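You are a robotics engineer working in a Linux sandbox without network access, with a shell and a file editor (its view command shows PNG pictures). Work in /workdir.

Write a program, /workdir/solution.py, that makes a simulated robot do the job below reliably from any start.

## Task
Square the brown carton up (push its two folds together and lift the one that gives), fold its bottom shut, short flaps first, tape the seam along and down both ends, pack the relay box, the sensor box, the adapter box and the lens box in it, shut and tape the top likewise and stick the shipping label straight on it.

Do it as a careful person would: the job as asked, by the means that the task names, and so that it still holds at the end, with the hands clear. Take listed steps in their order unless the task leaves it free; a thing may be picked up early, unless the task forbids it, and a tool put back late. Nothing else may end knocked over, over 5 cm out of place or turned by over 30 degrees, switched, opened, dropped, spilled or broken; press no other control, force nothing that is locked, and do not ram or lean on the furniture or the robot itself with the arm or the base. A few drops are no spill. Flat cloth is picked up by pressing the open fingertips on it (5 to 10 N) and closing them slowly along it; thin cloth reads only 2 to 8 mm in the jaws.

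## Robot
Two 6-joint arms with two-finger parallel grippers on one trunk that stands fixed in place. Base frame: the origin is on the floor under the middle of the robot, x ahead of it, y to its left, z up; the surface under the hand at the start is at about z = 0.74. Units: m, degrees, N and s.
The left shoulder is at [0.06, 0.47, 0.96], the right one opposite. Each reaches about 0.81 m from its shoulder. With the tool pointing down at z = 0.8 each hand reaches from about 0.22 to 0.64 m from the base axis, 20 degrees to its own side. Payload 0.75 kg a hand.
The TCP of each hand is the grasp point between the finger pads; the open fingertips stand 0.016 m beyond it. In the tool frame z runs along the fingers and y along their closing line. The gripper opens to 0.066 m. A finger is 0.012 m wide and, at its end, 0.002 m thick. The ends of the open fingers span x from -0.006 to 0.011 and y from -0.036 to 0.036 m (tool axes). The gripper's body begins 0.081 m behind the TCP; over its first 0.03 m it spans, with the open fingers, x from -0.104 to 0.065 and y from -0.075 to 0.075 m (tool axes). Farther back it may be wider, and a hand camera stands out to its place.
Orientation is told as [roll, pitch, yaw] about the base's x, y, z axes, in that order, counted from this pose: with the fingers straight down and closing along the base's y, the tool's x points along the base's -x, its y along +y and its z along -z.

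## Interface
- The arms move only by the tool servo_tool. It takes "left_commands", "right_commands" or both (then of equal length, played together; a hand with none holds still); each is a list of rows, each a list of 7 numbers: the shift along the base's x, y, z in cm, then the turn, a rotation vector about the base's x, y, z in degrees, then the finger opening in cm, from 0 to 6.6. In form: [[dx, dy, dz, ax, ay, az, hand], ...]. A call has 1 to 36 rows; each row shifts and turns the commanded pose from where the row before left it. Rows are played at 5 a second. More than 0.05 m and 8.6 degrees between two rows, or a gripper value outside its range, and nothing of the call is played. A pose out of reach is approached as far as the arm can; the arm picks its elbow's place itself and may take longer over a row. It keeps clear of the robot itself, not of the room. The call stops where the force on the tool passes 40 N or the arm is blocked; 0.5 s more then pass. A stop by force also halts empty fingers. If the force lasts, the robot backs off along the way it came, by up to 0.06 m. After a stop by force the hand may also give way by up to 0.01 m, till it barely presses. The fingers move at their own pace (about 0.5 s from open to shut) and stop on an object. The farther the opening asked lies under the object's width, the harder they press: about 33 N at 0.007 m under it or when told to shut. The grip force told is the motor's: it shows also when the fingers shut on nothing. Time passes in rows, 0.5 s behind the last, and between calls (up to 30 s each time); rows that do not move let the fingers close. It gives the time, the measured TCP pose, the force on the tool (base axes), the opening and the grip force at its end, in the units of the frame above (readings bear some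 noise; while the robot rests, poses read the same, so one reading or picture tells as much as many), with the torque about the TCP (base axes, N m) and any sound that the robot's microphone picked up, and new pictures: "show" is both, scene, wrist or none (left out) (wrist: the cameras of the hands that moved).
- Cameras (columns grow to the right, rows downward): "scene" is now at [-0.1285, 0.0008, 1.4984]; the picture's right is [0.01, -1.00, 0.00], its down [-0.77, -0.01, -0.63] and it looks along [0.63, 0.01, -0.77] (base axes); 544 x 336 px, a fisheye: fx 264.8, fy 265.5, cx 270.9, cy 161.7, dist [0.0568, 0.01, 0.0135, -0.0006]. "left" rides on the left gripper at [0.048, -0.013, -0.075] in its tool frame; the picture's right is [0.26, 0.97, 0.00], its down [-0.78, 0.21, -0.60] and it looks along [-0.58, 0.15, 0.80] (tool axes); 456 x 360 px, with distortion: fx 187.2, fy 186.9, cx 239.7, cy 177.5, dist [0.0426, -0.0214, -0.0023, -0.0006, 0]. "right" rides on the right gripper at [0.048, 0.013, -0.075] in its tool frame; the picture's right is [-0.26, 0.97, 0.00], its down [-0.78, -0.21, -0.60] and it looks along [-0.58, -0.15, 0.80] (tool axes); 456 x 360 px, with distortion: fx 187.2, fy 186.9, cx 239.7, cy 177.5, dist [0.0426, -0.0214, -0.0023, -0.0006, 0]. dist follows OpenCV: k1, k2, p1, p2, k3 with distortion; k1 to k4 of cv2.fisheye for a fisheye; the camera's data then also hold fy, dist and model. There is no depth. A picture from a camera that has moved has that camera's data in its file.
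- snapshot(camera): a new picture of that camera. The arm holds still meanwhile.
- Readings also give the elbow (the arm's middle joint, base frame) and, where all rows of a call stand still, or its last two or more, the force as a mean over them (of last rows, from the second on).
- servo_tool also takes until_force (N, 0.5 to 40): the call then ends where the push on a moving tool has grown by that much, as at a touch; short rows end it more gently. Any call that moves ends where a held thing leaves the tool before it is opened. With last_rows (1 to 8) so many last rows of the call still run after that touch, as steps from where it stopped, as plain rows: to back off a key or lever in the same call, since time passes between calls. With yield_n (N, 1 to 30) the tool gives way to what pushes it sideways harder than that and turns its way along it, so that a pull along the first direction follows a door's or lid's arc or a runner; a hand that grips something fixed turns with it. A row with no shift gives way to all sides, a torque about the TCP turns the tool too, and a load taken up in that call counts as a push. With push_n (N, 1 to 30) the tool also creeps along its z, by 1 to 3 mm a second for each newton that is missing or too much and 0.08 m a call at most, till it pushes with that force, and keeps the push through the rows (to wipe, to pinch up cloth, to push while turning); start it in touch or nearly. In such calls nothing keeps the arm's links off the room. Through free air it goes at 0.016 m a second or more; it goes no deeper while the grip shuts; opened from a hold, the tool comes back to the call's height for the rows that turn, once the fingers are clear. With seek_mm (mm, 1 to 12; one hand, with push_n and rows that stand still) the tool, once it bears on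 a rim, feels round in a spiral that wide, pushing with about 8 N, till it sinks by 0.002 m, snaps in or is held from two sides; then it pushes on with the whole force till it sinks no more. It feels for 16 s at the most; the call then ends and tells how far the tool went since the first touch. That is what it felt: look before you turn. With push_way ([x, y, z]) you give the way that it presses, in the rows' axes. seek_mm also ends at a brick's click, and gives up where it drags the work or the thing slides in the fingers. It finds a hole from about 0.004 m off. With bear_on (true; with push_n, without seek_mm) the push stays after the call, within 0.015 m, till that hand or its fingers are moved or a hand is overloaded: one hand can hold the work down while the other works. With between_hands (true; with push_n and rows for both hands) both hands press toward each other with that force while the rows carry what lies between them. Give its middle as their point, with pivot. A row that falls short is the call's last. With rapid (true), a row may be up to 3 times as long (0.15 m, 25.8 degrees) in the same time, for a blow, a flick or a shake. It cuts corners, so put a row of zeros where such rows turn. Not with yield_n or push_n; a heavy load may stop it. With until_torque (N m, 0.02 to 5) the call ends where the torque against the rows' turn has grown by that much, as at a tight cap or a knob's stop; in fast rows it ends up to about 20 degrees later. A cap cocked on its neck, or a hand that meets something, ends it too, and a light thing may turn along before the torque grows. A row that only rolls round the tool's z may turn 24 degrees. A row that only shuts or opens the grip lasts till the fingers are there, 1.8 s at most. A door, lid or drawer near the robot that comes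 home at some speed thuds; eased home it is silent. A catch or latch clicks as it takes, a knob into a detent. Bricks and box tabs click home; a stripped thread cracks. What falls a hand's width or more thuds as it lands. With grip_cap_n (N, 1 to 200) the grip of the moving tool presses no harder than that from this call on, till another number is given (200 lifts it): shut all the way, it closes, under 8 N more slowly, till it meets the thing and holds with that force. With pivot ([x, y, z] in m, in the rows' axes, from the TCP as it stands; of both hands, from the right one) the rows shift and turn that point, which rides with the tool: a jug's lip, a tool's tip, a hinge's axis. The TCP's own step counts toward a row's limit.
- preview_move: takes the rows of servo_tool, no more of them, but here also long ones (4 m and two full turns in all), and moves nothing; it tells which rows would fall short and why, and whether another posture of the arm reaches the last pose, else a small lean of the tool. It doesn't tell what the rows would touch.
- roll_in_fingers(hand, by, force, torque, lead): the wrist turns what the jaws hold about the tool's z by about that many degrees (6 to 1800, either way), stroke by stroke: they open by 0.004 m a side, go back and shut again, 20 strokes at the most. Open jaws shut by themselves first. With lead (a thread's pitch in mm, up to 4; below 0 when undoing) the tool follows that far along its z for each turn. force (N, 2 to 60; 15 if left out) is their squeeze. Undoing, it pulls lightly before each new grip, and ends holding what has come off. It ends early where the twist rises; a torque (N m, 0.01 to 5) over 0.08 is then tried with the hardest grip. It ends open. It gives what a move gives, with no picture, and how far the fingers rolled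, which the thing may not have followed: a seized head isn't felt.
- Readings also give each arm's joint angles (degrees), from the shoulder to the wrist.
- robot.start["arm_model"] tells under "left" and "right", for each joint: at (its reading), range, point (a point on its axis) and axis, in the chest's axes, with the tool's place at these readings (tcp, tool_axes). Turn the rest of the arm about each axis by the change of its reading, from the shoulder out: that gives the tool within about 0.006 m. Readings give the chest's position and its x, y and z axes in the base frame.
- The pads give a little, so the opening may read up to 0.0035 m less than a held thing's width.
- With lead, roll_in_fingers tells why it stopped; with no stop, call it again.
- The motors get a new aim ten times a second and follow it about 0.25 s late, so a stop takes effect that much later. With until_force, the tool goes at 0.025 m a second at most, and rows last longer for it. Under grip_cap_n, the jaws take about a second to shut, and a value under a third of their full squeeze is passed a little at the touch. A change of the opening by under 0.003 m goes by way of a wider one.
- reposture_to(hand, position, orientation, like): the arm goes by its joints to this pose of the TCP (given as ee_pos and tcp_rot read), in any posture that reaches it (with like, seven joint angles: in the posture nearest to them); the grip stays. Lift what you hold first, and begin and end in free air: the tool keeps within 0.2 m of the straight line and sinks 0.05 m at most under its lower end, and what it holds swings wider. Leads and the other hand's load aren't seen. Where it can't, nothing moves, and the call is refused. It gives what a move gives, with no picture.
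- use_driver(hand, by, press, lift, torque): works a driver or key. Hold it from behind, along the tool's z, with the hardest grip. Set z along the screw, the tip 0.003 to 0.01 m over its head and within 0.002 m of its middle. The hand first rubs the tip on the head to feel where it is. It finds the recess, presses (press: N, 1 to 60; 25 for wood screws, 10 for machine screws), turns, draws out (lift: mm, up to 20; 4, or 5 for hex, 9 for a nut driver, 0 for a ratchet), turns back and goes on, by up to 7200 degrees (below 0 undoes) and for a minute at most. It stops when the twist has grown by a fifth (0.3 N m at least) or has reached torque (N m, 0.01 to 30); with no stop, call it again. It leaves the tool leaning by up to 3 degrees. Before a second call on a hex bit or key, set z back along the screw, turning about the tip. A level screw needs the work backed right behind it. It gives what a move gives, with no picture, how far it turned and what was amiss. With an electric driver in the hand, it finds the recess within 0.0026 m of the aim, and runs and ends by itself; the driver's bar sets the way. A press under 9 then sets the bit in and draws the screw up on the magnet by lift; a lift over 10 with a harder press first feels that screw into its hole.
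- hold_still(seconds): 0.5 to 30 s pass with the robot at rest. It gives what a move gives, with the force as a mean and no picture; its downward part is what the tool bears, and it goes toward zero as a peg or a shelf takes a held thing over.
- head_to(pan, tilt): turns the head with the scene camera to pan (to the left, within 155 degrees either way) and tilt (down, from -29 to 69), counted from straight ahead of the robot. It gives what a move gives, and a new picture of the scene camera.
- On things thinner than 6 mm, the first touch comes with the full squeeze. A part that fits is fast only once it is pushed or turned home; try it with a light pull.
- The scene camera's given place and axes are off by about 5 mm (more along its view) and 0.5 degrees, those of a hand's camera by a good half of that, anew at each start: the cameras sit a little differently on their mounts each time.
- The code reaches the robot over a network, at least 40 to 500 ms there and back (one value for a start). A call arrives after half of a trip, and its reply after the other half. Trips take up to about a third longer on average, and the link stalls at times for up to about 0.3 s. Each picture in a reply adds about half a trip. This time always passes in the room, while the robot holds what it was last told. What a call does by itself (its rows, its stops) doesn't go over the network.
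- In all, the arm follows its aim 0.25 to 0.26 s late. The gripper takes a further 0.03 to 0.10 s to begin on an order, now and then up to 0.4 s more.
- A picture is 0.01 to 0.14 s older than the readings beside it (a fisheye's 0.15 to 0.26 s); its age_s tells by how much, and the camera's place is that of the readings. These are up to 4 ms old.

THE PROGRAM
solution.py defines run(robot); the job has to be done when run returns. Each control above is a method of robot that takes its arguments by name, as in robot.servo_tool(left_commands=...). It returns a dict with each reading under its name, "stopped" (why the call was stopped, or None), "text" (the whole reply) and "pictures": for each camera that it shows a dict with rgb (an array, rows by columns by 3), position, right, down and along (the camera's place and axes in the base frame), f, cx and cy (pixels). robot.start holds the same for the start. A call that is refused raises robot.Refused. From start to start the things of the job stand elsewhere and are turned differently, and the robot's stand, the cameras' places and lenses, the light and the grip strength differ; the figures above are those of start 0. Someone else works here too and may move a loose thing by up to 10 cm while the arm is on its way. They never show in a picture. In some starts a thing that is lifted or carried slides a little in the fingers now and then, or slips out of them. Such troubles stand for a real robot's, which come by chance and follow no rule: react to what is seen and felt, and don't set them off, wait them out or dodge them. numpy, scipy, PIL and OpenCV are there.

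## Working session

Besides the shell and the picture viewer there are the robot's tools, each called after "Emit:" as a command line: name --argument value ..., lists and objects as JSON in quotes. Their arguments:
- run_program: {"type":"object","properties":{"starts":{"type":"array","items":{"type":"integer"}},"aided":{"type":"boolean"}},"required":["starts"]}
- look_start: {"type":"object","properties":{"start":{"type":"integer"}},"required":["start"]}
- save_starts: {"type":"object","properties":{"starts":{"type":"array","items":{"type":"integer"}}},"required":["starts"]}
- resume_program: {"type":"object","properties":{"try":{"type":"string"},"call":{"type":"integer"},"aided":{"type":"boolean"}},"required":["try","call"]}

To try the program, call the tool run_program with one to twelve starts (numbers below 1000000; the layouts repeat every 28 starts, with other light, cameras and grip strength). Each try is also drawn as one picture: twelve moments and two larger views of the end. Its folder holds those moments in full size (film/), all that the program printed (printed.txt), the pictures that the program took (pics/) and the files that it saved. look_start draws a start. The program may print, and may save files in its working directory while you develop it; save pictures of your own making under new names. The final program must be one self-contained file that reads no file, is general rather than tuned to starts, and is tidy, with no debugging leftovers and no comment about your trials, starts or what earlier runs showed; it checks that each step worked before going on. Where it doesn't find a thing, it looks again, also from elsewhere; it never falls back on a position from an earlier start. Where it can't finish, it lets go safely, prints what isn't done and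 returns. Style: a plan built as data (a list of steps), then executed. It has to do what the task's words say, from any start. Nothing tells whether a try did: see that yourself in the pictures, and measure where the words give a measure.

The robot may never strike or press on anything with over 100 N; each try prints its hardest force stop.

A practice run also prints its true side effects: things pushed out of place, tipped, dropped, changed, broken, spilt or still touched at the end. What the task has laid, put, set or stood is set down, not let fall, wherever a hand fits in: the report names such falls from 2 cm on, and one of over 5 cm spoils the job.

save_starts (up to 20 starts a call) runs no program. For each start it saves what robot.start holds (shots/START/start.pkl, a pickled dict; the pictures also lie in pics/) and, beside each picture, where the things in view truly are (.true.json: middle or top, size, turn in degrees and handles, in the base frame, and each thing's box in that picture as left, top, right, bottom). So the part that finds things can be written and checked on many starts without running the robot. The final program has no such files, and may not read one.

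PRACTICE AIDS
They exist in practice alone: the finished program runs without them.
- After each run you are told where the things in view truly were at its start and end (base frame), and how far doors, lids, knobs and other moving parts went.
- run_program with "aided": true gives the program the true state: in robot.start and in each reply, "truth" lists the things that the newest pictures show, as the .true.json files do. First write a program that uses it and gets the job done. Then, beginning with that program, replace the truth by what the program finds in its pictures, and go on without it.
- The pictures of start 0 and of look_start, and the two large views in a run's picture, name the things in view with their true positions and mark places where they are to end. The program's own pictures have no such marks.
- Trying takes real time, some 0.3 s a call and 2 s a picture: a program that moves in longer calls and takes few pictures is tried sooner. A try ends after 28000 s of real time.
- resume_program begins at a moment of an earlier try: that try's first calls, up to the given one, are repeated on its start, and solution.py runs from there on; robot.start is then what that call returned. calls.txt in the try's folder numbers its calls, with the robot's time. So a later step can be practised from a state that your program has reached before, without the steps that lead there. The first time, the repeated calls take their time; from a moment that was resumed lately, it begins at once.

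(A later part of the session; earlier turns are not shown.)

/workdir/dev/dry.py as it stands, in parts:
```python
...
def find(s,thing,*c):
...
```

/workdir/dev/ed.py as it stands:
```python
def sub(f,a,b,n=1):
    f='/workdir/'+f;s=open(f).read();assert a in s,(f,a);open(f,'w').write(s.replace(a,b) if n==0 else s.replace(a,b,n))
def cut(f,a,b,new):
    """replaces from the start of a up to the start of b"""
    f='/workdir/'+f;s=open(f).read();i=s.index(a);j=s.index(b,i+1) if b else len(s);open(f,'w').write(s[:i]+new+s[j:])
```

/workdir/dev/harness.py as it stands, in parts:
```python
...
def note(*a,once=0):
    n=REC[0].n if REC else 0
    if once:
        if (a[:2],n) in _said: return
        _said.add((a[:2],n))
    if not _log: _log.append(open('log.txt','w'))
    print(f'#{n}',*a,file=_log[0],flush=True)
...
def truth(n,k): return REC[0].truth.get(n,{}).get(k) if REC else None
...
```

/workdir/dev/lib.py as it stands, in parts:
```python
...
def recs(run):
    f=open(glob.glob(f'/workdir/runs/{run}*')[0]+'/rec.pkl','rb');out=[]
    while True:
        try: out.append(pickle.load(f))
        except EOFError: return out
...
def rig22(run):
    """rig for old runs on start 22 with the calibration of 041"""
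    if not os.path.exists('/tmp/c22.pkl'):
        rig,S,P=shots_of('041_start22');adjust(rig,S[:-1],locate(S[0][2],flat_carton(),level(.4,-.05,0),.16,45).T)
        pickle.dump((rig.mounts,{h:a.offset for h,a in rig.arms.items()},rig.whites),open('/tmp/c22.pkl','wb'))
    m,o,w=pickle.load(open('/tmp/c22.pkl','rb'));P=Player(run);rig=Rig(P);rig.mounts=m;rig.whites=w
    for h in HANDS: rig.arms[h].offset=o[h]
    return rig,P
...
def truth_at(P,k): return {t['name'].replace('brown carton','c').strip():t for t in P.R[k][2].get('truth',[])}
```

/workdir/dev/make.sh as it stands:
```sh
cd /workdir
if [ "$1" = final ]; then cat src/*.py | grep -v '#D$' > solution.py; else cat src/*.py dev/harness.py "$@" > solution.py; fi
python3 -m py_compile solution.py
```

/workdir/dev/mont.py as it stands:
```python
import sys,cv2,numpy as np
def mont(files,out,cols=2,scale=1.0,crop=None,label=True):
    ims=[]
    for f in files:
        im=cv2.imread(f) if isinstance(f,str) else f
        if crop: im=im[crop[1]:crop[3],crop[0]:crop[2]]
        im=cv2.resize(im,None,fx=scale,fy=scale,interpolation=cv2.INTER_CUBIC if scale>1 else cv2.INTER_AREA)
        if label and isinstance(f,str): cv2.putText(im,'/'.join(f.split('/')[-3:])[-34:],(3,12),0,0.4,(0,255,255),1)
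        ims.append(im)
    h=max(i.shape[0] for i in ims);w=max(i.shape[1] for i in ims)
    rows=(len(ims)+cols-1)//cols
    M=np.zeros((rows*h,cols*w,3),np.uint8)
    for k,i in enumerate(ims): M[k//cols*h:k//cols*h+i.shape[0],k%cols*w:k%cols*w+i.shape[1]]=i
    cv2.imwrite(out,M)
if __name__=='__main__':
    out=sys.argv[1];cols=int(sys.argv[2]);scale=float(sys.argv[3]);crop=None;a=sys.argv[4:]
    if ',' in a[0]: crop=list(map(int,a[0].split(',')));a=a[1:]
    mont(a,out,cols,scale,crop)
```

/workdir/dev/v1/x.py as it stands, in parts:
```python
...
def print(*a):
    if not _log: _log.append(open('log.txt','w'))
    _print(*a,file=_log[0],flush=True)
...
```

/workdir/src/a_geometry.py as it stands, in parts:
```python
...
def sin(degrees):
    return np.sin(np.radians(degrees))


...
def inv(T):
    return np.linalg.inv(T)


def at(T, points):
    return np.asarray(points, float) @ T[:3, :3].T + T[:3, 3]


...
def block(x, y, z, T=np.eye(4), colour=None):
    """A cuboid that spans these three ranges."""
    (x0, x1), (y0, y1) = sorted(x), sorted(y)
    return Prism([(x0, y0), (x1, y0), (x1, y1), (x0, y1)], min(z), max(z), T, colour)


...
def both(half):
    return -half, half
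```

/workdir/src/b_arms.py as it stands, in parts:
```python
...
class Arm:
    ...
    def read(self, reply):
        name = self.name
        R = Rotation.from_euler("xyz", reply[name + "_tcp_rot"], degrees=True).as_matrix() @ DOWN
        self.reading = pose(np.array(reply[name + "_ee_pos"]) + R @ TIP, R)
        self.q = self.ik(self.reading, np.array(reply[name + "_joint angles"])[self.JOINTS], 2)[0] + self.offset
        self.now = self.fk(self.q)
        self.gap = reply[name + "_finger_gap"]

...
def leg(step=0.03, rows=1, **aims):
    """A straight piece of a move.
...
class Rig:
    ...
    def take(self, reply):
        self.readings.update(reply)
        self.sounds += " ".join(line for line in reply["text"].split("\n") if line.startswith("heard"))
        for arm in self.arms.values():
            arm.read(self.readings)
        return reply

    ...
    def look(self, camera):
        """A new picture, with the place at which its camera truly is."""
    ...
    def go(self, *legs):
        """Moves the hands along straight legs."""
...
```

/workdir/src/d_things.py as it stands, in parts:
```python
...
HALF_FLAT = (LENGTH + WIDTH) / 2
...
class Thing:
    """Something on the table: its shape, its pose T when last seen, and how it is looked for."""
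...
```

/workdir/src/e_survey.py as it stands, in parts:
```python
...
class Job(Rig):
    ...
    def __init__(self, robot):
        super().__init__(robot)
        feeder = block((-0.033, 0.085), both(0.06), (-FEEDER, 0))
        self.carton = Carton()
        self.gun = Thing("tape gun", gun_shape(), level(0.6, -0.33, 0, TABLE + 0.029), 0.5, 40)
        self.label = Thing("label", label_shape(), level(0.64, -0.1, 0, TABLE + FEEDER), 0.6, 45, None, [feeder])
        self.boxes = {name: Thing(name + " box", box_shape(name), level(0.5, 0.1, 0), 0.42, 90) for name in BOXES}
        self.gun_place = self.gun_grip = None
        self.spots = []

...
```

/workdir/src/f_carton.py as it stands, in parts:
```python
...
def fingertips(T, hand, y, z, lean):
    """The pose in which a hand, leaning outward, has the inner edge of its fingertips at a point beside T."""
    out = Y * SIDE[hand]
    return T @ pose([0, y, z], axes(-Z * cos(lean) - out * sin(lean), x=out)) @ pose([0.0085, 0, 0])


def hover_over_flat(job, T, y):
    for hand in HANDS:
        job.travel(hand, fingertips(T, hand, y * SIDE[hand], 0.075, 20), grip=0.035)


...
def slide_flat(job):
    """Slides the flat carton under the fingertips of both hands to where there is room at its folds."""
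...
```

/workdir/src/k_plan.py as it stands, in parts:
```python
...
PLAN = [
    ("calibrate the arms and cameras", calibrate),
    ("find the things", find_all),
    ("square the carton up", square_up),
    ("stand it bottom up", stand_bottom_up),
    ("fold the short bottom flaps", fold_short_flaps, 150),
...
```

```bash
cd /workdir && cat > dev/t13.py <<'E'
exec(open('/workdir/dev/lib.py').read())
for run,ks in (('040',range(4,9)),('042_start22',range(50,60))):
    rig,P=rig22(run)
    for k in ks:
        if k>=len(P.R): break
        n,kw,r=P.R[k]
        if n=='snapshot':
            T=truth_at(P,k);print(k,{a:(T[a].get('centre'),T[a].get('now')) for a in('c left wall','c back wall') if a in T});continue
        if n!='servo_tool': continue
        rig.take(r)
        print(run,k,len(kw.get('left_commands',[])),*[(h,(at(a.now,[-.0085,0,0])*1000).round(1),r[h+'_wrist_force']) for h,a in rig.arms.items()])
    print(rig.left.offset,rig.right.offset)
E
python3 dev/t13.py; cat runs/010*/log.txt | cut -c1-150 | head -40
```

```text
4 {'c left wall': ([0.41, 0.06, 0.748], 2.0), 'c back wall': ([0.41, -0.12, 0.751], 178.0)}
040 5 10 ('left', array([414.1, 143.1, 746.4]), [-8.9, 14.4, 13.9]) ('right', array([ 412.1, -224. ,  751. ]), [-10.6, -3.8, 8.4])
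040 6 13 ('left', array([422.2, 133. , 746.6]), [-8.8, 20.7, 13.9]) ('right', array([ 415.2, -218.9,  766.7]), [-2.0, -17.0, -8.4])
7 {'c left wall': ([0.413, 0.063, 0.757], 8.6), 'c back wall': ([0.411, -0.116, 0.768], 171.4)}
040 8 13 ('left', array([421.9,  97.4, 749.2]), [-7.7, 16.1, 14.6]) ('right', array([ 413.4, -211.2,  857.4]), [-0.6, -4.8, -7.8])
[-0.0295 -0.0064 -0.1301  0.0679  0.3576  0.0067] [ 0.3337  0.2442 -0.1421 -1.7228  0.4345 -1.7633]
042_start22 50 1 ('left', array([395.3,  58.5, 811.6]), [-10.5, 8.6, 1.6]) ('right', array([ 386.6, -162.2,  813.7]), [0.1, 0.6, -7.8])
042_start22 51 0 ('left', array([395.7,  58.4, 811.3]), [-10.8, 8.5, 1.6]) ('right', array([ 394.9, -163.5,  814.3]), [-10.5, -6.2, 1.3])
52 {'c left wall': ([0.396, 0.053, 0.748], 2.0), 'c back wall': ([0.393, -0.127, 0.751], 178.0)}
042_start22 53 14 ('left', array([386.9,  56.8, 811.1]), [2.0, -1.1, -6.7]) ('right', array([ 386.1, -161.1,  812.2]), [-1.3, -2.0, -8.9])
54 {'c left wall': ([0.395, 0.053, 0.748], 2.0), 'c back wall': ([0.392, -0.127, 0.751], 178.0)}
042_start22 55 3 ('left', array([393.8, 138.8, 809.9]), [10.4, -9.5, -4.4]) ('right', array([ 386.3, -160.6,  813.3]), [-0.1, 0.4, -7.4])
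042_start22 56 0 ('left', array([393.1, 140. , 809.7]), [8.9, -9.0, -5.3]) ('right', array([ 392.4, -239.6,  812.4]), [10.9, 5.7, -6.5])
57 {'c left wall': ([0.395, 0.053, 0.748], 2.0), 'c back wall': ([0.392, -0.127, 0.751], 178.0)}
042_start22 58 26 ('left', array([405.1, 126.1, 747.1]), [11.3, -1.0, 4.3]) ('right', array([ 395.3, -221.8,  804.9]), [-1.9, -14.4, -7.6])
59 {'c left wall': ([0.396, 0.057, 0.761], 2.0), 'c back wall': ([0.393, -0.12, 0.794], 178.0)}
[-0.0295 -0.0064 -0.1301  0.0679  0.3576  0.0067] [ 0.3337  0.2442 -0.1421 -1.7228  0.4345 -1.7633]
   T#4 
===== 20 20 0.002 0.0087 [0.41 0.03 0.74] 0.0
 #5 l 414,150,742 d 3.6,2.7,3.4 r 0.1,-0.2,-0.2 F -10,12,11 gap 35.5 q 35,37,100,29,35,-78
 #5 r 411,-234,748 d 0.9,2.6,1.7 r 0.3,-0.4,0.6 F -10,-4,8 gap 34.6 q 25,30,112,34,33,-94
 #6 l 421,141,743 d 11.0,12.1,3.7 r 0.6,-0.5,0.3 F -11,23,14 gap 35.2 q 36,38,97,27,36,-75
 #6 r 414,-231,744 d 3.7,-12.2,-1.7 r -0.8,-0.2,-0.1 F -14,-20,10 gap 34.6 q 26,31,111,32,33,-91
   T#7 lw:2
 #8 r 413,-231,750 d 3.0,-15.9,-7.6 r -1.2,0.3,-0.2 F 1,-15,-10 gap 34.9 q 26,31,110,31,35,-89
   T#9 lw:3
 #10 r 414,-230,763 d 3.7,-16.7,-7.3 r -1.3,0.2,-0.2 F -2,-16,-8 gap 34.9 q 26,29,110,29,37,-86
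   T#11 lw:9
 #12 l 421,141,743 d 10.5,9.9,3.9 r 0.2,-0.6,0.3 F 13,1,-1 gap 34.2 q 36,38,98,28,35,-75
 #12 r 414,-228,778 d 3.5,-13.7,-5.0 r -1.0,0.2,-0.1 F -2,-13,-7 gap 34.9 q 26,27,110,28,38,-85
   T#13 c inside:[0.368, 0.033, 0.821] y-90 tNone lw:12
 #14 l 420,142,743 d 9.8,7.0,3.9 r 0.2,-0.9,0.7 F 11,-1,-3 gap 34.6 q 36,37,98,28,35,-75
 #14 r 414,-217,805 d 3.7,-8.9,-2.1 r -0.9,-0.2,-0.1 F -1,-8,-8 gap 34.9 q 28,24,108,26,42,-81
   T#15 c inside:[0.367, 0.032, 0.819] y-90 tNone lw:25
 #16 l 418,142,743 d 8.4,5.5,3.8 r 0.1,-0.8,0.5 F 10,-2,-3 gap 34.6 q 36,37,99,28,35,-76
 #16 r 414,-200,834 d 4.4,-6.5,0.4 r -0.4,-0.2,-0.0 F -2,-8,-6 gap 34.9 q 30,22,105,24,46,-76
   T#17 c inside:[0.366, 0.032, 0.819] y-90 tNone lw:38
 #18 r 410,-218,819 d -0.5,0.7,0.2 r -0.0,-0.1,0.4 F 12,6,-4 gap 34.9 q 27,21,109,26,43,-81
   T#19 c inside:[0.361, 0.035, 0.818] y-90 tNone lw:9
 #20 r 409,-230,794 d -1.4,0.3,-0.3 r 0.0,0.1,0.1 F 4,2,5 gap 34.9 q 26,24,111,29,40,-86
   T#21 c inside:[0.361, 0.035, 0.818] y-90 tNone lw:9
 #22 r 408,-237,767 d -2.2,1.1,-1.1 r 0.1,0.1,0.2 F 3,2,6 gap 34.9 q 25,27,112,32,36,-91
   T#23 c inside:[0.361, 0.035, 0.818] y-90 tNone lw:9
   T#25 c inside:[0.361, 0.035, 0.818] y-90 tNone lw:9
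```

```bash
cd /workdir && cat > dev/t13.py <<'E'
exec(open('/workdir/dev/lib.py').read())
for run in ('042_start4','042_start5','042_start22','042_start9'):
    R=recs(run)
    for k in range(6,10):
        if k<len(R) and R[k][0]!='snapshot': r=R[k][2];print(run,k,R[k][0],r['left_joint angles'],r['left_ee_pos'],r['left_wrist_force'])
for run in ('042_start9','042_start13','042_start0'):
    R=recs(run);r=R[-1][2];print(r['left_ee_pos'],r['left_wrist_force'],r['right_ee_pos'],r['right_wrist_force'])
R=recs('042_start4');print(R[0]['arm_model']['left']['range'])
E
python3 dev/t13.py; python3 dev/mont.py view/a.png 2 1.3 runs/042_start4/film/$(ls runs/042_start4/film | tail -1) runs/042_start5/film/$(ls runs/042_start5/film | tail -1)
```

```text
042_start4 6 servo_tool [84.0, 32.9, 0.0, 75.8, -42.9, 58.0, -145.7] [0.2328, -0.0722, 0.932] [-1.6, 16.2, -0.6]
042_start4 8 servo_tool [67.2, 22.7, 0.0, 101.6, 22.0, 47.8, -106.2] [0.1838, 0.0321, 0.8556] [-5.2, 11.5, 1.7]
042_start5 6 servo_tool [82.0, 34.4, 0.0, 73.4, -42.3, 57.3, -148.0] [0.2507, -0.0778, 0.9309] [-1.7, 15.9, -1.0]
042_start5 8 servo_tool [61.4, 24.7, 0.0, 103.9, 33.8, 45.5, -96.4] [0.2053, 0.0371, 0.8412] [-1.3, 4.1, -0.6]
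042_start22 6 servo_tool [78.5, 34.5, 0.0, 73.0, -41.7, 55.3, -151.3] [0.2817, -0.0735, 0.9327] [-2.6, 15.5, -0.1]
042_start22 8 servo_tool [45.3, 17.4, 0.0, 125.9, 91.5, 40.8, -48.9] [0.2621, 0.0802, 0.869] [7.4, -7.5, -7.7]
042_start22 9 servo_tool [40.0, 15.0, 0.0, 134.0, 112.1, 38.9, -32.7] [0.2994, 0.1172, 0.8687] [8.1, -7.0, -8.9]
042_start9 6 servo_tool [79.6, 35.8, 0.0, 71.0, -41.4, 56.7, -151.0] [0.2729, -0.0806, 0.9303] [-1.9, 15.4, 0.4]
042_start9 8 servo_tool [47.9, 17.2, 0.0, 125.8, 94.1, 40.0, -49.2] [0.2505, 0.0681, 0.8731] [6.5, -8.2, -6.9]
042_start9 9 servo_tool [42.6, 14.0, 0.0, 134.3, 114.4, 37.5, -32.3] [0.2897, 0.1085, 0.8725] [6.6, -7.2, -7.4]
[0.3785, 0.1474, 0.7578] [2.1, -2.9, 3.8] [0.4069, -0.242, 0.758] [5.7, 2.8, -0.3]
[0.3946, 0.1593, 0.756] [9.4, -5.6, 0.4] [0.3976, -0.2352, 0.7624] [4.9, 4.8, 1.7]
[0.3953, 0.1197, 0.7561] [1.6, -0.5, 1.9] [0.3976, -0.2395, 0.8514] [1.4, -1.1, 5.3]
[[-175.0, 175.0], [-104.0, 70.0], [0.0, 0.0], [2.0, 178.0], [-175.0, 175.0], [-105.0, 126.0], [-175.0, 175.0]]
```

View /workdir/view/a.png

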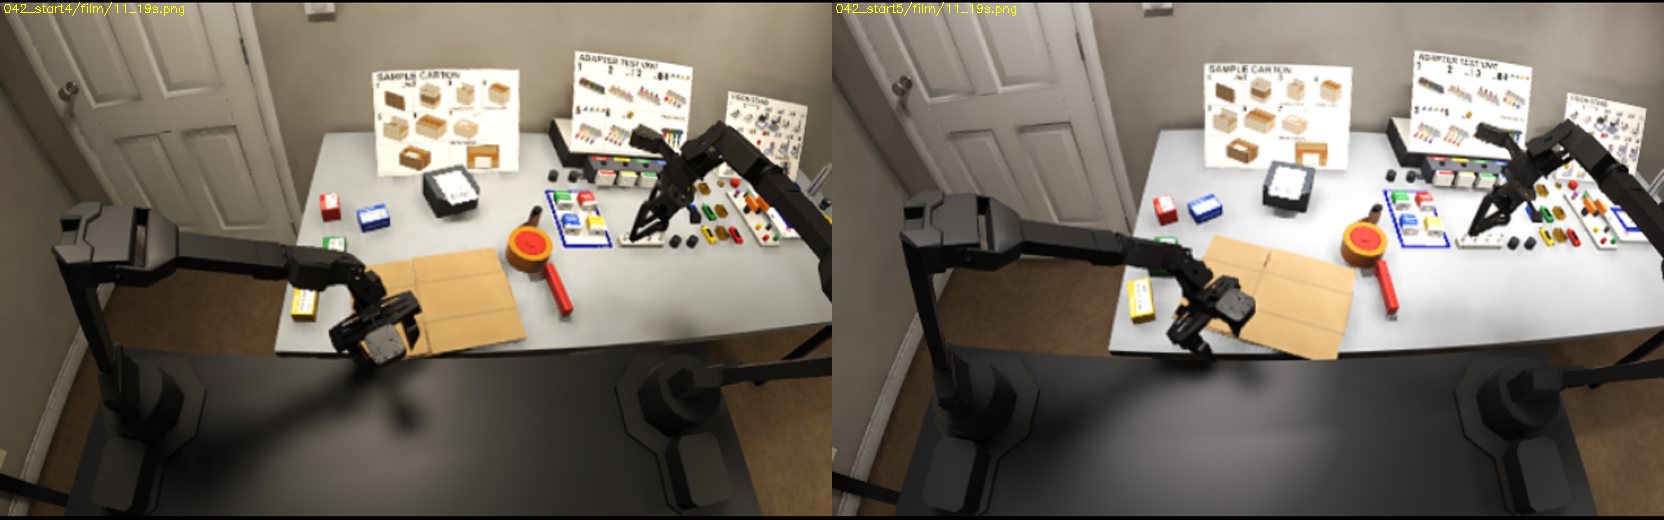

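```bash
cd /workdir && python3 - <<'E'
exec(open('/workdir/dev/ed.py').read())
sub('src/e_survey.py','''        self.gun_place = self.gun_grip = None
''','''        self.things.append(Thing("robot's deck", [block((-0.3, 0.205), both(0.6), (0, 0.835))], np.eye(4), 0, 0))
        self.gun_place = self.gun_grip = None
''')
E
cat > dev/q1.py <<'E'
def trial(job,aL,aR,F,hR=None):
    T=job.find(job.carton)
    hL=.017*sin(aL)-.001;h=.017*sin(aR)-.001 if hR is None else hR
    def sq(gap,f=0,lift=0,up=0,dn=2,**m):
        return leg(left=fingertips(T,'left',HALF_FLAT+gap,hL+up,aL),right=fingertips(T,'right',-HALF_FLAT-gap,h+lift+up,aR),left_push=-f*T[:3,1]-dn*Z*(up==0),right_push=f*T[:3,1]-dn*Z*(up==0 and lift==0 and hR is None),**m)
    def rep():
        return ' '.join(str((at(inv(T)@a.now,[-.0085,0,0])*1000).round(1))+'F%.0f'%np.linalg.norm(job.readings[h+'_wrist_force']) for h,a in job.arms.items())
    try:
        job.go(sq(.012,up=.03),sq(.01,step=.012),sq(.003,rows=2),sq(0,F,rows=4));a=rep()
        job.go(sq(0,F,.01,step=.004),sq(-.001,F,.022,step=.004));b=rep()
        job.look('scene');lw=truth('c left wall','now')
        job.go(sq(0,F/2,.004,step=.008),sq(.008,0,.002,rows=2),sq(.015,up=.04))
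    except Trouble as e:
        note('TRIAL',aL,aR,F,hR,'stop');job.go(sq(.02,up=.04));return
    note('TRIAL',aL,aR,F,hR,'lw',lw,a,b)
    if lw is None or lw>2.5:
        P=lambda z,f=0,**m:leg(right=fingertips(T,'right',-.06,z,20),right_push=-f*Z,**m)
        job.go(P(.06),P(.012,step=.015),P(.012,8,rows=6),P(.06));job.look('scene');note('  reset',truth('c left wall','now'))
def trials(job):
    slide_flat(job);hover_over_flat(job,job.carton.T,HALF_FLAT+.01)
    for a in((12,31,12),(12,24,12),(12,38,12),(12,17,12),(6,31,12),(17,31,12),(22,31,12),(12,31,7),(6,24,12),(17,24,12),(17,17,12),(6,17,12),(12,20,12,.0087),(12,10,12,.0087),(12,31,16)): trial(job,*a)
PLAN[2:]=[('t',trials)]
E
sh dev/make.sh dev/q1.py && python3 dev/dry.py 4 2>&1 | grep -v 'TRIAL\|reset' | head
```

```text
The carton is packed, taped and labelled.
#0 == calibrate the arms and cameras t=0 15:38:58
#4 route left 0 -30 0.003 [0.068 0.017]
#9 route left 0 -15 0.001 [0.096 0.01 ]
#10 route left 0 -15 0.001 [0.01  0.056]
#13 route right 0 -30 0.003 [0.017 0.034]
#14 route right 0 -15 0.006 [0.034 0.094]
#17 route right 0 -15 0.006 [0.069 0.045]
#20 == find the things t=82 15:38:59
#20 == t t=82 15:38:59
```

Emit:
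run_program --starts '[22,13]' --aided true

```text
start 22: the program ran to its end; ended at 250 s after 140 calls; force stops 0; side effects: none; picture: runs/043_start22/film.png
truly, at the start (base frame, m): brown carton middle [0.41, 0.03, 0.742], turned -90.0 degrees; relay box middle [0.47, 0.22, 0.755], turned 3.0 degrees; brown carton inside top [0.365, 0.03, 0.818], turned -90.0 degrees; sensor box middle [0.335, 0.22, 0.756], turned -2.0 degrees; adapter box middle [0.605, 0.08, 0.757], turned -86.0 degrees; lens box middle [0.595, 0.21, 0.762], turned -5.0 degrees; shipping label middle [0.635, -0.115, 0.815], turned -90.0 degrees; brown carton back bottom flap middle [0.321, -0.12, 0.751], turned to 0.0 degrees (shut 90.0, open 0.0); brown carton back wall middle [0.41, -0.12, 0.751], turned to 178.0 degrees (shut 90.0, open 0.0); brown carton front bottom flap middle [0.321, 0.03, 0.742], turned to 0.0 degrees (shut 90.0, open 0.0); brown carton left bottom flap middle [0.325, 0.06, 0.748], turned to 0.0 degrees (shut 90.0, open 0.0); brown carton back top flap middle [0.499, -0.12, 0.751], turned to 0.0 degrees (shut 90.0, open 0.0); brown carton left wall middle [0.41, 0.06, 0.748], turned to 2.0 degrees (shut 90.0, open 0.0); brown carton front top flap middle [0.499, 0.03, 0.742], turned to 0.0 degrees (shut 90.0, open 0.0); brown carton left top flap middle [0.495, 0.06, 0.748], turned to 0.0 degrees (shut 90.0, open 0.0); red tape gun middle [0.459, -0.313, 0.769], turned 5.0 degrees
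truly, at the end (base frame, m): relay box middle [0.47, 0.22, 0.755], turned 3.0 degrees; brown carton inside top [0.352, 0.027, 0.818], turned -94.0 degrees; sensor box middle [0.335, 0.22, 0.756], turned -2.0 degrees; adapter box middle [0.605, 0.08, 0.757], turned -86.0 degrees; lens box middle [0.595, 0.21, 0.762], turned -5.0 degrees; shipping label middle [0.635, -0.115, 0.815], turned -90.0 degrees; brown carton back wall middle [0.386, -0.126, 0.751], turned to 178.0 degrees (shut 90.0, open 0.0); brown carton left wall middle [0.399, 0.054, 0.748], turned to 2.0 degrees (shut 90.0, open 0.0); brown carton back bottom flap middle [0.298, -0.119, 0.751], turned to 0.0 degrees (shut 90.0, open 0.0); brown carton back top flap middle [0.475, -0.132, 0.751], turned to 0.0 degrees (shut 90.0, open 0.0); brown carton left top flap middle [0.484, 0.048, 0.748], turned to -0.0 degrees (shut 90.0, open 0.0); brown carton left bottom flap middle [0.314, 0.06, 0.748], turned to 0.0 degrees (shut 90.0, open 0.0); brown carton front top flap middle [0.485, 0.018, 0.742], turned to 0.3 degrees (shut 90.0, open 0.0); brown carton front bottom flap middle [0.308, 0.03, 0.742], turned to 0.2 degrees (shut 90.0, open 0.0); red tape gun middle [0.462, -0.307, 0.769], turned 6.0 degrees; label feeder middle [0.661, -0.115, 0.777], turned -90.0 degrees
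truly, parts that move: brown carton back bottom flap turns from 90 (shut) to 0 (open) degrees: 0 at the start, 0 to 0 on the way, 0 at the end; brown carton back wall turns from 90 (shut) to 0 (open) degrees: 178 at the start, 170.9 to 178 on the way, 178 at the end; brown carton front bottom flap turns from 90 (shut) to 0 (open) degrees: 0 at the start, 0 to 0.2 on the way, 0.2 at the end; brown carton left bottom flap turns from 90 (shut) to 0 (open) degrees: 0 at the start, 0 to 0 on the way, 0 at the end; brown carton back top flap turns from 90 (shut) to 0 (open) degrees: 0 at the start, 0 to 0 on the way, 0 at the end; brown carton left wall turns from 90 (shut) to 0 (open) degrees: 2 at the start, 2 to 9.1 on the way, 2 at the end; brown carton front top flap turns from 90 (shut) to 0 (open) degrees: 0 at the start, 0 to 0.4 on the way, 0.3 at the end; brown carton left top flap turns from 90 (shut) to 0 (open) degrees: 0 at the start, 0 to 0 on the way, -0 at the end
The carton is packed, taped and labelled.

start 13: the program ran to its end; ended at 237 s after 120 calls; force stops 4, the hardest at 40 N; side effects: none; picture: runs/043_start13/film.png
truly, at the start (base frame, m): brown carton middle [0.393, -0.01, 0.742], turned -106.0 degrees; relay box middle [0.492, 0.216, 0.755], turned -7.0 degrees; brown carton inside top [0.35, 0.003, 0.818], turned -106.0 degrees; sensor box middle [0.348, 0.227, 0.756], turned 8.0 degrees; adapter box middle [0.62, 0.094, 0.757], turned -114.0 degrees; lens box middle [0.628, 0.215, 0.762], turned -10.0 degrees; shipping label middle [0.621, -0.07, 0.815], turned -104.0 degrees; brown carton back wall middle [0.351, -0.153, 0.751], turned to 178.0 degrees (shut 90.0, open 0.0); brown carton back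 bottom flap middle [0.266, -0.128, 0.751], turned to 0.0 degrees (shut 90.0, open 0.0); brown carton back top flap middle [0.436, -0.178, 0.751], turned to 0.0 degrees (shut 90.0, open 0.0); brown carton left bottom flap middle [0.32, 0.043, 0.748], turned to 0.0 degrees (shut 90.0, open 0.0); brown carton front bottom flap middle [0.308, 0.016, 0.742], turned to 0.0 degrees (shut 90.0, open 0.0); brown carton left wall middle [0.402, 0.019, 0.748], turned to 2.0 degrees (shut 90.0, open 0.0); brown carton front top flap middle [0.478, -0.035, 0.742], turned to 0.0 degrees (shut 90.0, open 0.0); brown carton left top flap middle [0.483, -0.005, 0.748], turned to 0.0 degrees (shut 90.0, open 0.0); red tape gun middle [0.468, -0.29, 0.769], turned 3.0 degrees
truly, at the end (base frame, m): relay box middle [0.492, 0.216, 0.755], turned -7.0 degrees; brown carton inside top [0.332, 0.069, 0.818], turned -96.0 degrees; sensor box middle [0.37, 0.205, 0.756], turned 8.0 degrees; adapter box middle [0.62, 0.094, 0.757], turned -114.0 degrees; lens box middle [0.628, 0.215, 0.762], turned -10.0 degrees; shipping label middle [0.621, -0.07, 0.815], turned -104.0 degrees; brown carton right wall middle [0.36, -0.115, 0.744], turned to 2.0 degrees (shut 90.0, open 0.0); brown carton left wall middle [0.38, 0.095, 0.748], turned to 2.0 degrees (shut 90.0, open 0.0); brown carton right top flap middle [0.444, -0.123, 0.745], turned to 0.8 degrees (shut 90.0, open 0.0); brown carton back wall middle [0.362, -0.085, 0.751], turned to 178.0 degrees (shut 90.0, open 0.0); brown carton left bottom flap middle [0.295, 0.103, 0.748], turned to 0.0 degrees (shut 90.0, open 0.0); brown carton right bottom flap middle [0.275, -0.106, 0.744], turned to 0.1 degrees (shut 90.0, open 0.0); brown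 carton left top flap middle [0.464, 0.086, 0.748], turned to 0.0 degrees (shut 90.0, open 0.0); brown carton back top flap middle [0.451, -0.093, 0.751], turned to -0.5 degrees (shut 90.0, open 0.0); brown carton back bottom flap middle [0.274, -0.076, 0.751], turned to 0.0 degrees (shut 90.0, open 0.0); brown carton front bottom flap middle [0.288, 0.073, 0.742], turned to 0.1 degrees (shut 90.0, open 0.0)
truly, parts that move: brown carton back wall turns from 90 (shut) to 0 (open) degrees: 178 at the start, 172.3 to 178 on the way, 178 at the end; brown carton back bottom flap turns from 90 (shut) to 0 (open) degrees: 0 at the start, 0 to 0 on the way, 0 at the end; brown carton back top flap turns from 90 (shut) to 0 (open) degrees: 0 at the start, -1 to 0 on the way, -0.5 at the end; brown carton left bottom flap turns from 90 (shut) to 0 (open) degrees: 0 at the start, 0 to 0 on the way, 0 at the end; brown carton front bottom flap turns from 90 (shut) to 0 (open) degrees: 0 at the start, 0 to 0.1 on the way, 0.1 at the end; brown carton left wall turns from 90 (shut) to 0 (open) degrees: 2 at the start, 2 to 7.7 on the way, 2 at the end; brown carton front top flap turns from 90 (shut) to 0 (open) degrees: 0 at the start, 0 to 0.3 on the way, 0.3 at the end; brown carton left top flap turns from 90 (shut) to 0 (open) degrees: 0 at the start, 0 to 0 on the way, 0 at the end
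The carton is packed, taped and labelled.
```

```bash
cd /workdir && for s in 22 13; do grep 'TRIAL\|reset\|TROUB' runs/043_start$s/log.txt | cut -c1-190; done
```

```text
#56 TRIAL 12 31 12 None lw 7.8 [  3.9 177.1   5.1]F25 [   1.5 -177.4    7.8]F21 [  4.5 174.6   5.2]F27 [  -1.6 -178.5   25.3]F15
#58   reset 2.0
#63 TRIAL 12 24 12 None lw 2.0 [  2.1 174.7   5.2]F22 [   1.7 -178.6    6. ]F23 [  2.6 174.    5.1]F27 [  -0.6 -178.7   24.9]F16
#68 TRIAL 12 38 12 None lw 8.7 [  4.3 178.6   4.9]F24 [   1.2 -176.2    9.8]F20 [  2.7 175.7   5.2]F30 [  -2.6 -177.2   28. ]F17
#70   reset 2.0
#75 TRIAL 12 17 12 None lw 2.0 [  3.6 177.3   4.9]F26 [   0.  -176.5    4.1]F22 [  4.4 175.5   5. ]F25 [   0.4 -177.7   22.7]F16
#80 TRIAL 6 31 12 None lw 2.0 [  3.4 177.8   3.5]F31 [   1.4 -177.     7.6]F24 [  3.8 175.1   3.4]F27 [  -2.6 -178.6   25.6]F17
#85 TRIAL 17 31 12 None lw 2.6 [  4.1 177.2   6.3]F26 [   1.3 -177.2    7.7]F21 [  4.2 176.2   6.4]F24 [  -2.8 -177.2   24.8]F14
#87   reset 2.0
#92 TRIAL 22 31 12 None lw 7.3 [  3.4 175.9   7.5]F31 [   2.9 -178.3    7.5]F22 [  3.4 175.4   7.5]F27 [  -4.  -177.6   23.5]F13
#94   reset 2.0
#99 TRIAL 12 31 7 None lw 2.0 [  4.4 176.9   4.8]F21 [   1.7 -178.1    7.5]F17 [  4.9 174.9   4.9]F21 [  -2.8 -179.    22.6]F12
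#104 TRIAL 6 24 12 None lw 2.0 [  3.5 176.2   3.1]F26 [   1.8 -177.1    6. ]F27 [  3.6 175.1   3.4]F29 [   0.3 -178.    23.3]F17
#109 TRIAL 17 24 12 None lw 2.0 [  2.9 175.3   6. ]F25 [   2.5 -177.7    5.9]F27 [  3.1 175.1   6. ]F31 [   0.9 -177.4   23.1]F14
#114 TRIAL 17 17 12 None lw 2.0 [  4.2 176.6   6.1]F27 [   0.9 -177.1    4.1]F25 [  4.5 176.4   6.1]F32 [   1.1 -176.3   22.1]F15
#119 TRIAL 6 17 12 None lw 2.0 [  4.9 177.2   3.2]F30 [   0.7 -176.7    4.1]F27 [  5.2 176.9   3.2]F29 [   0.1 -176.6   20.4]F16
#124 TRIAL 12 20 12 0.0087 lw 9.1 [  5.6 177.7   5. ]F23 [   0.5 -176.5    6.3]F21 [  5.9 175.9   5. ]F30 [   1.4 -176.3   28.1]F16
#126   reset 2.0
#131 TRIAL 12 10 12 0.0087 lw 9.0 [  5.3 177.2   4.8]F30 [  -0.6 -177.2    6.9]F19 [  5.9 175.9   5. ]F29 [   0.1 -176.6   26.7]F16
#133   reset 2.0
#138 TRIAL 12 31 16 None lw 8.2 [  5.8 176.6   4.9]F33 [   1.7 -177.8    7.8]F27 [  6.6 174.7   5.1]F32 [  -1.9 -177.6   26.5]F17
#140   reset 2.0
#56 TRIAL 12 31 12 None lw 7.7 [  0.  180.1   3.4]F25 [   1.4 -174.     8.3]F17 [ -0.7 176.1   3.5]F23 [  -3.  -176.8   25.9]F13
#58   reset 2.0
#63 TRIAL 12 24 12 None lw 2.0 [ -0.5 176.5   3.3]F25 [   2.4 -176.     6.8]F18 [ -0.1 175.9   3.4]F26 [  -0.1 -176.4   25.6]F13
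#68 TRIAL 12 38 12 None lw 2.0 [  0.4 179.5   3.6]F24 [   4.1 -174.8   13.8]F20 [ -6.3 166.    3.8]F15 [  -7.3 -168.    32.1]F12
#73 TRIAL 12 17 12 None lw 2.0 [ -1.1 176.4   3.1]F23 [   2.6 -176.7    4.9]F18 [ -0.4 175.4   3.5]F21 [   2.9 -176.9   24.9]F14
#78 TRIAL 6 31 12 None lw 2.0 [  1.  180.    1.6]F28 [   0.9 -174.3    8.2]F19 [ -0.1 176.6   1.7]F27 [  -3.1 -177.1   26.9]F13
#83 TRIAL 17 31 12 None lw 2.0 [  0.  178.    4.4]F28 [   1.2 -176.3    7.9]F17 [  0.  176.4   4.3]F24 [  -3.4 -176.7   28.3]F13
#88 TRIAL 22 31 12 None lw 2.3 [  0.2 177.7   5.7]F28 [   0.6 -176.2    8.1]F18 [  0.3 176.6   5.7]F22 [  -3.7 -176.6   27.9]F12
#90 TRIAL 12 31 7 None stop
#96 TRIAL 6 24 12 None lw 2.0 [ -1.6 163.3  13.4]F8 [   2.1 -169.6   11.7]F10 [ -1.8 161.8  13.6]F11 [  -0.2 -167.6   35.7]F8
#101 TRIAL 17 24 12 None lw 2.0 [ -1.  165.3  15.4]F13 [   3.6 -169.8   13.4]F9 [ -1.6 163.8  15.4]F10 [   1.4 -167.9   37.3]F7
#106 TRIAL 17 17 12 None lw 2.0 [ -2.2 166.9  14.4]F13 [   1.1 -169.7   10.6]F8 [ -1.  164.7  15.7]F12 [   3.8 -164.8   36.6]F8
#111 TRIAL 6 17 12 None lw 2.0 [ -0.4 164.4  11.6]F11 [   1.6 -168.    11.4]F9 [ -0.  163.   12.2]F8 [   3.9 -164.4   37.1]F8
#113 TRIAL 12 20 12 0.0087 stop
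#116 TRIAL 12 10 12 0.0087 stop
#119 TRIAL 12 31 16 None stop
```

```bash
cd /workdir; wc -l src/*.py dev/*.py
```

```text
   154 src/a_geometry.py
   266 src/b_arms.py
   244 src/c_vision.py
   107 src/d_things.py
   132 src/e_survey.py
   231 src/f_carton.py
   160 src/g_tape.py
   123 src/h_pack.py
    74 src/i_label.py
    50 src/k_plan.py
    15 dev/c1.py
    31 dev/cal1.py
    29 dev/cal2.py
    28 dev/cam.py
   164 dev/core.py
    43 dev/dry.py
    13 dev/e1.py
    20 dev/e2.py
    24 dev/e3.py
    18 dev/e4.py
    18 dev/e5.py
    37 dev/e6.py
    37 dev/e7.py
    48 dev/e8.py
     5 dev/ed.py
    16 dev/fing.py
    25 dev/g1.py
    17 dev/g2.py
    10 dev/h.py
    47 dev/harness.py
    32 dev/id1.py
    29 dev/id2.py
    18 dev/k1.py
    18 dev/k2.py
    25 dev/k3.py
    15 dev/k4.py
    16 dev/k5.py
    19 dev/lay.py
    46 dev/lib.py
    99 dev/lib0.py
    34 dev/m.py
     5 dev/m2.py
    18 dev/mont.py
    12 dev/off.py
    35 dev/p1.py
    28 dev/p2.py
    46 dev/p3.py
    40 dev/p4.py
    70 dev/p4_old.py
    60 dev/p5.py
    65 dev/p5_old.py
    87 dev/p6.py
    30 dev/p7.py
    22 dev/q1.py
     2 dev/r1.py
    13 dev/t1.py
    11 dev/t10.py
    23 dev/t11.py
    24 dev/t12.py
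     8 dev/t13.py
    28 dev/t2.py
     6 dev/t3.py
    18 dev/t4.py
    23 dev/t5.py
     6 dev/t6.py
    29 dev/t7.py
    38 dev/t8.py
     9 dev/t9.py
    48 dev/vis.py
   111 dev/x.py
    11 dev/z.py
  3463 total
```

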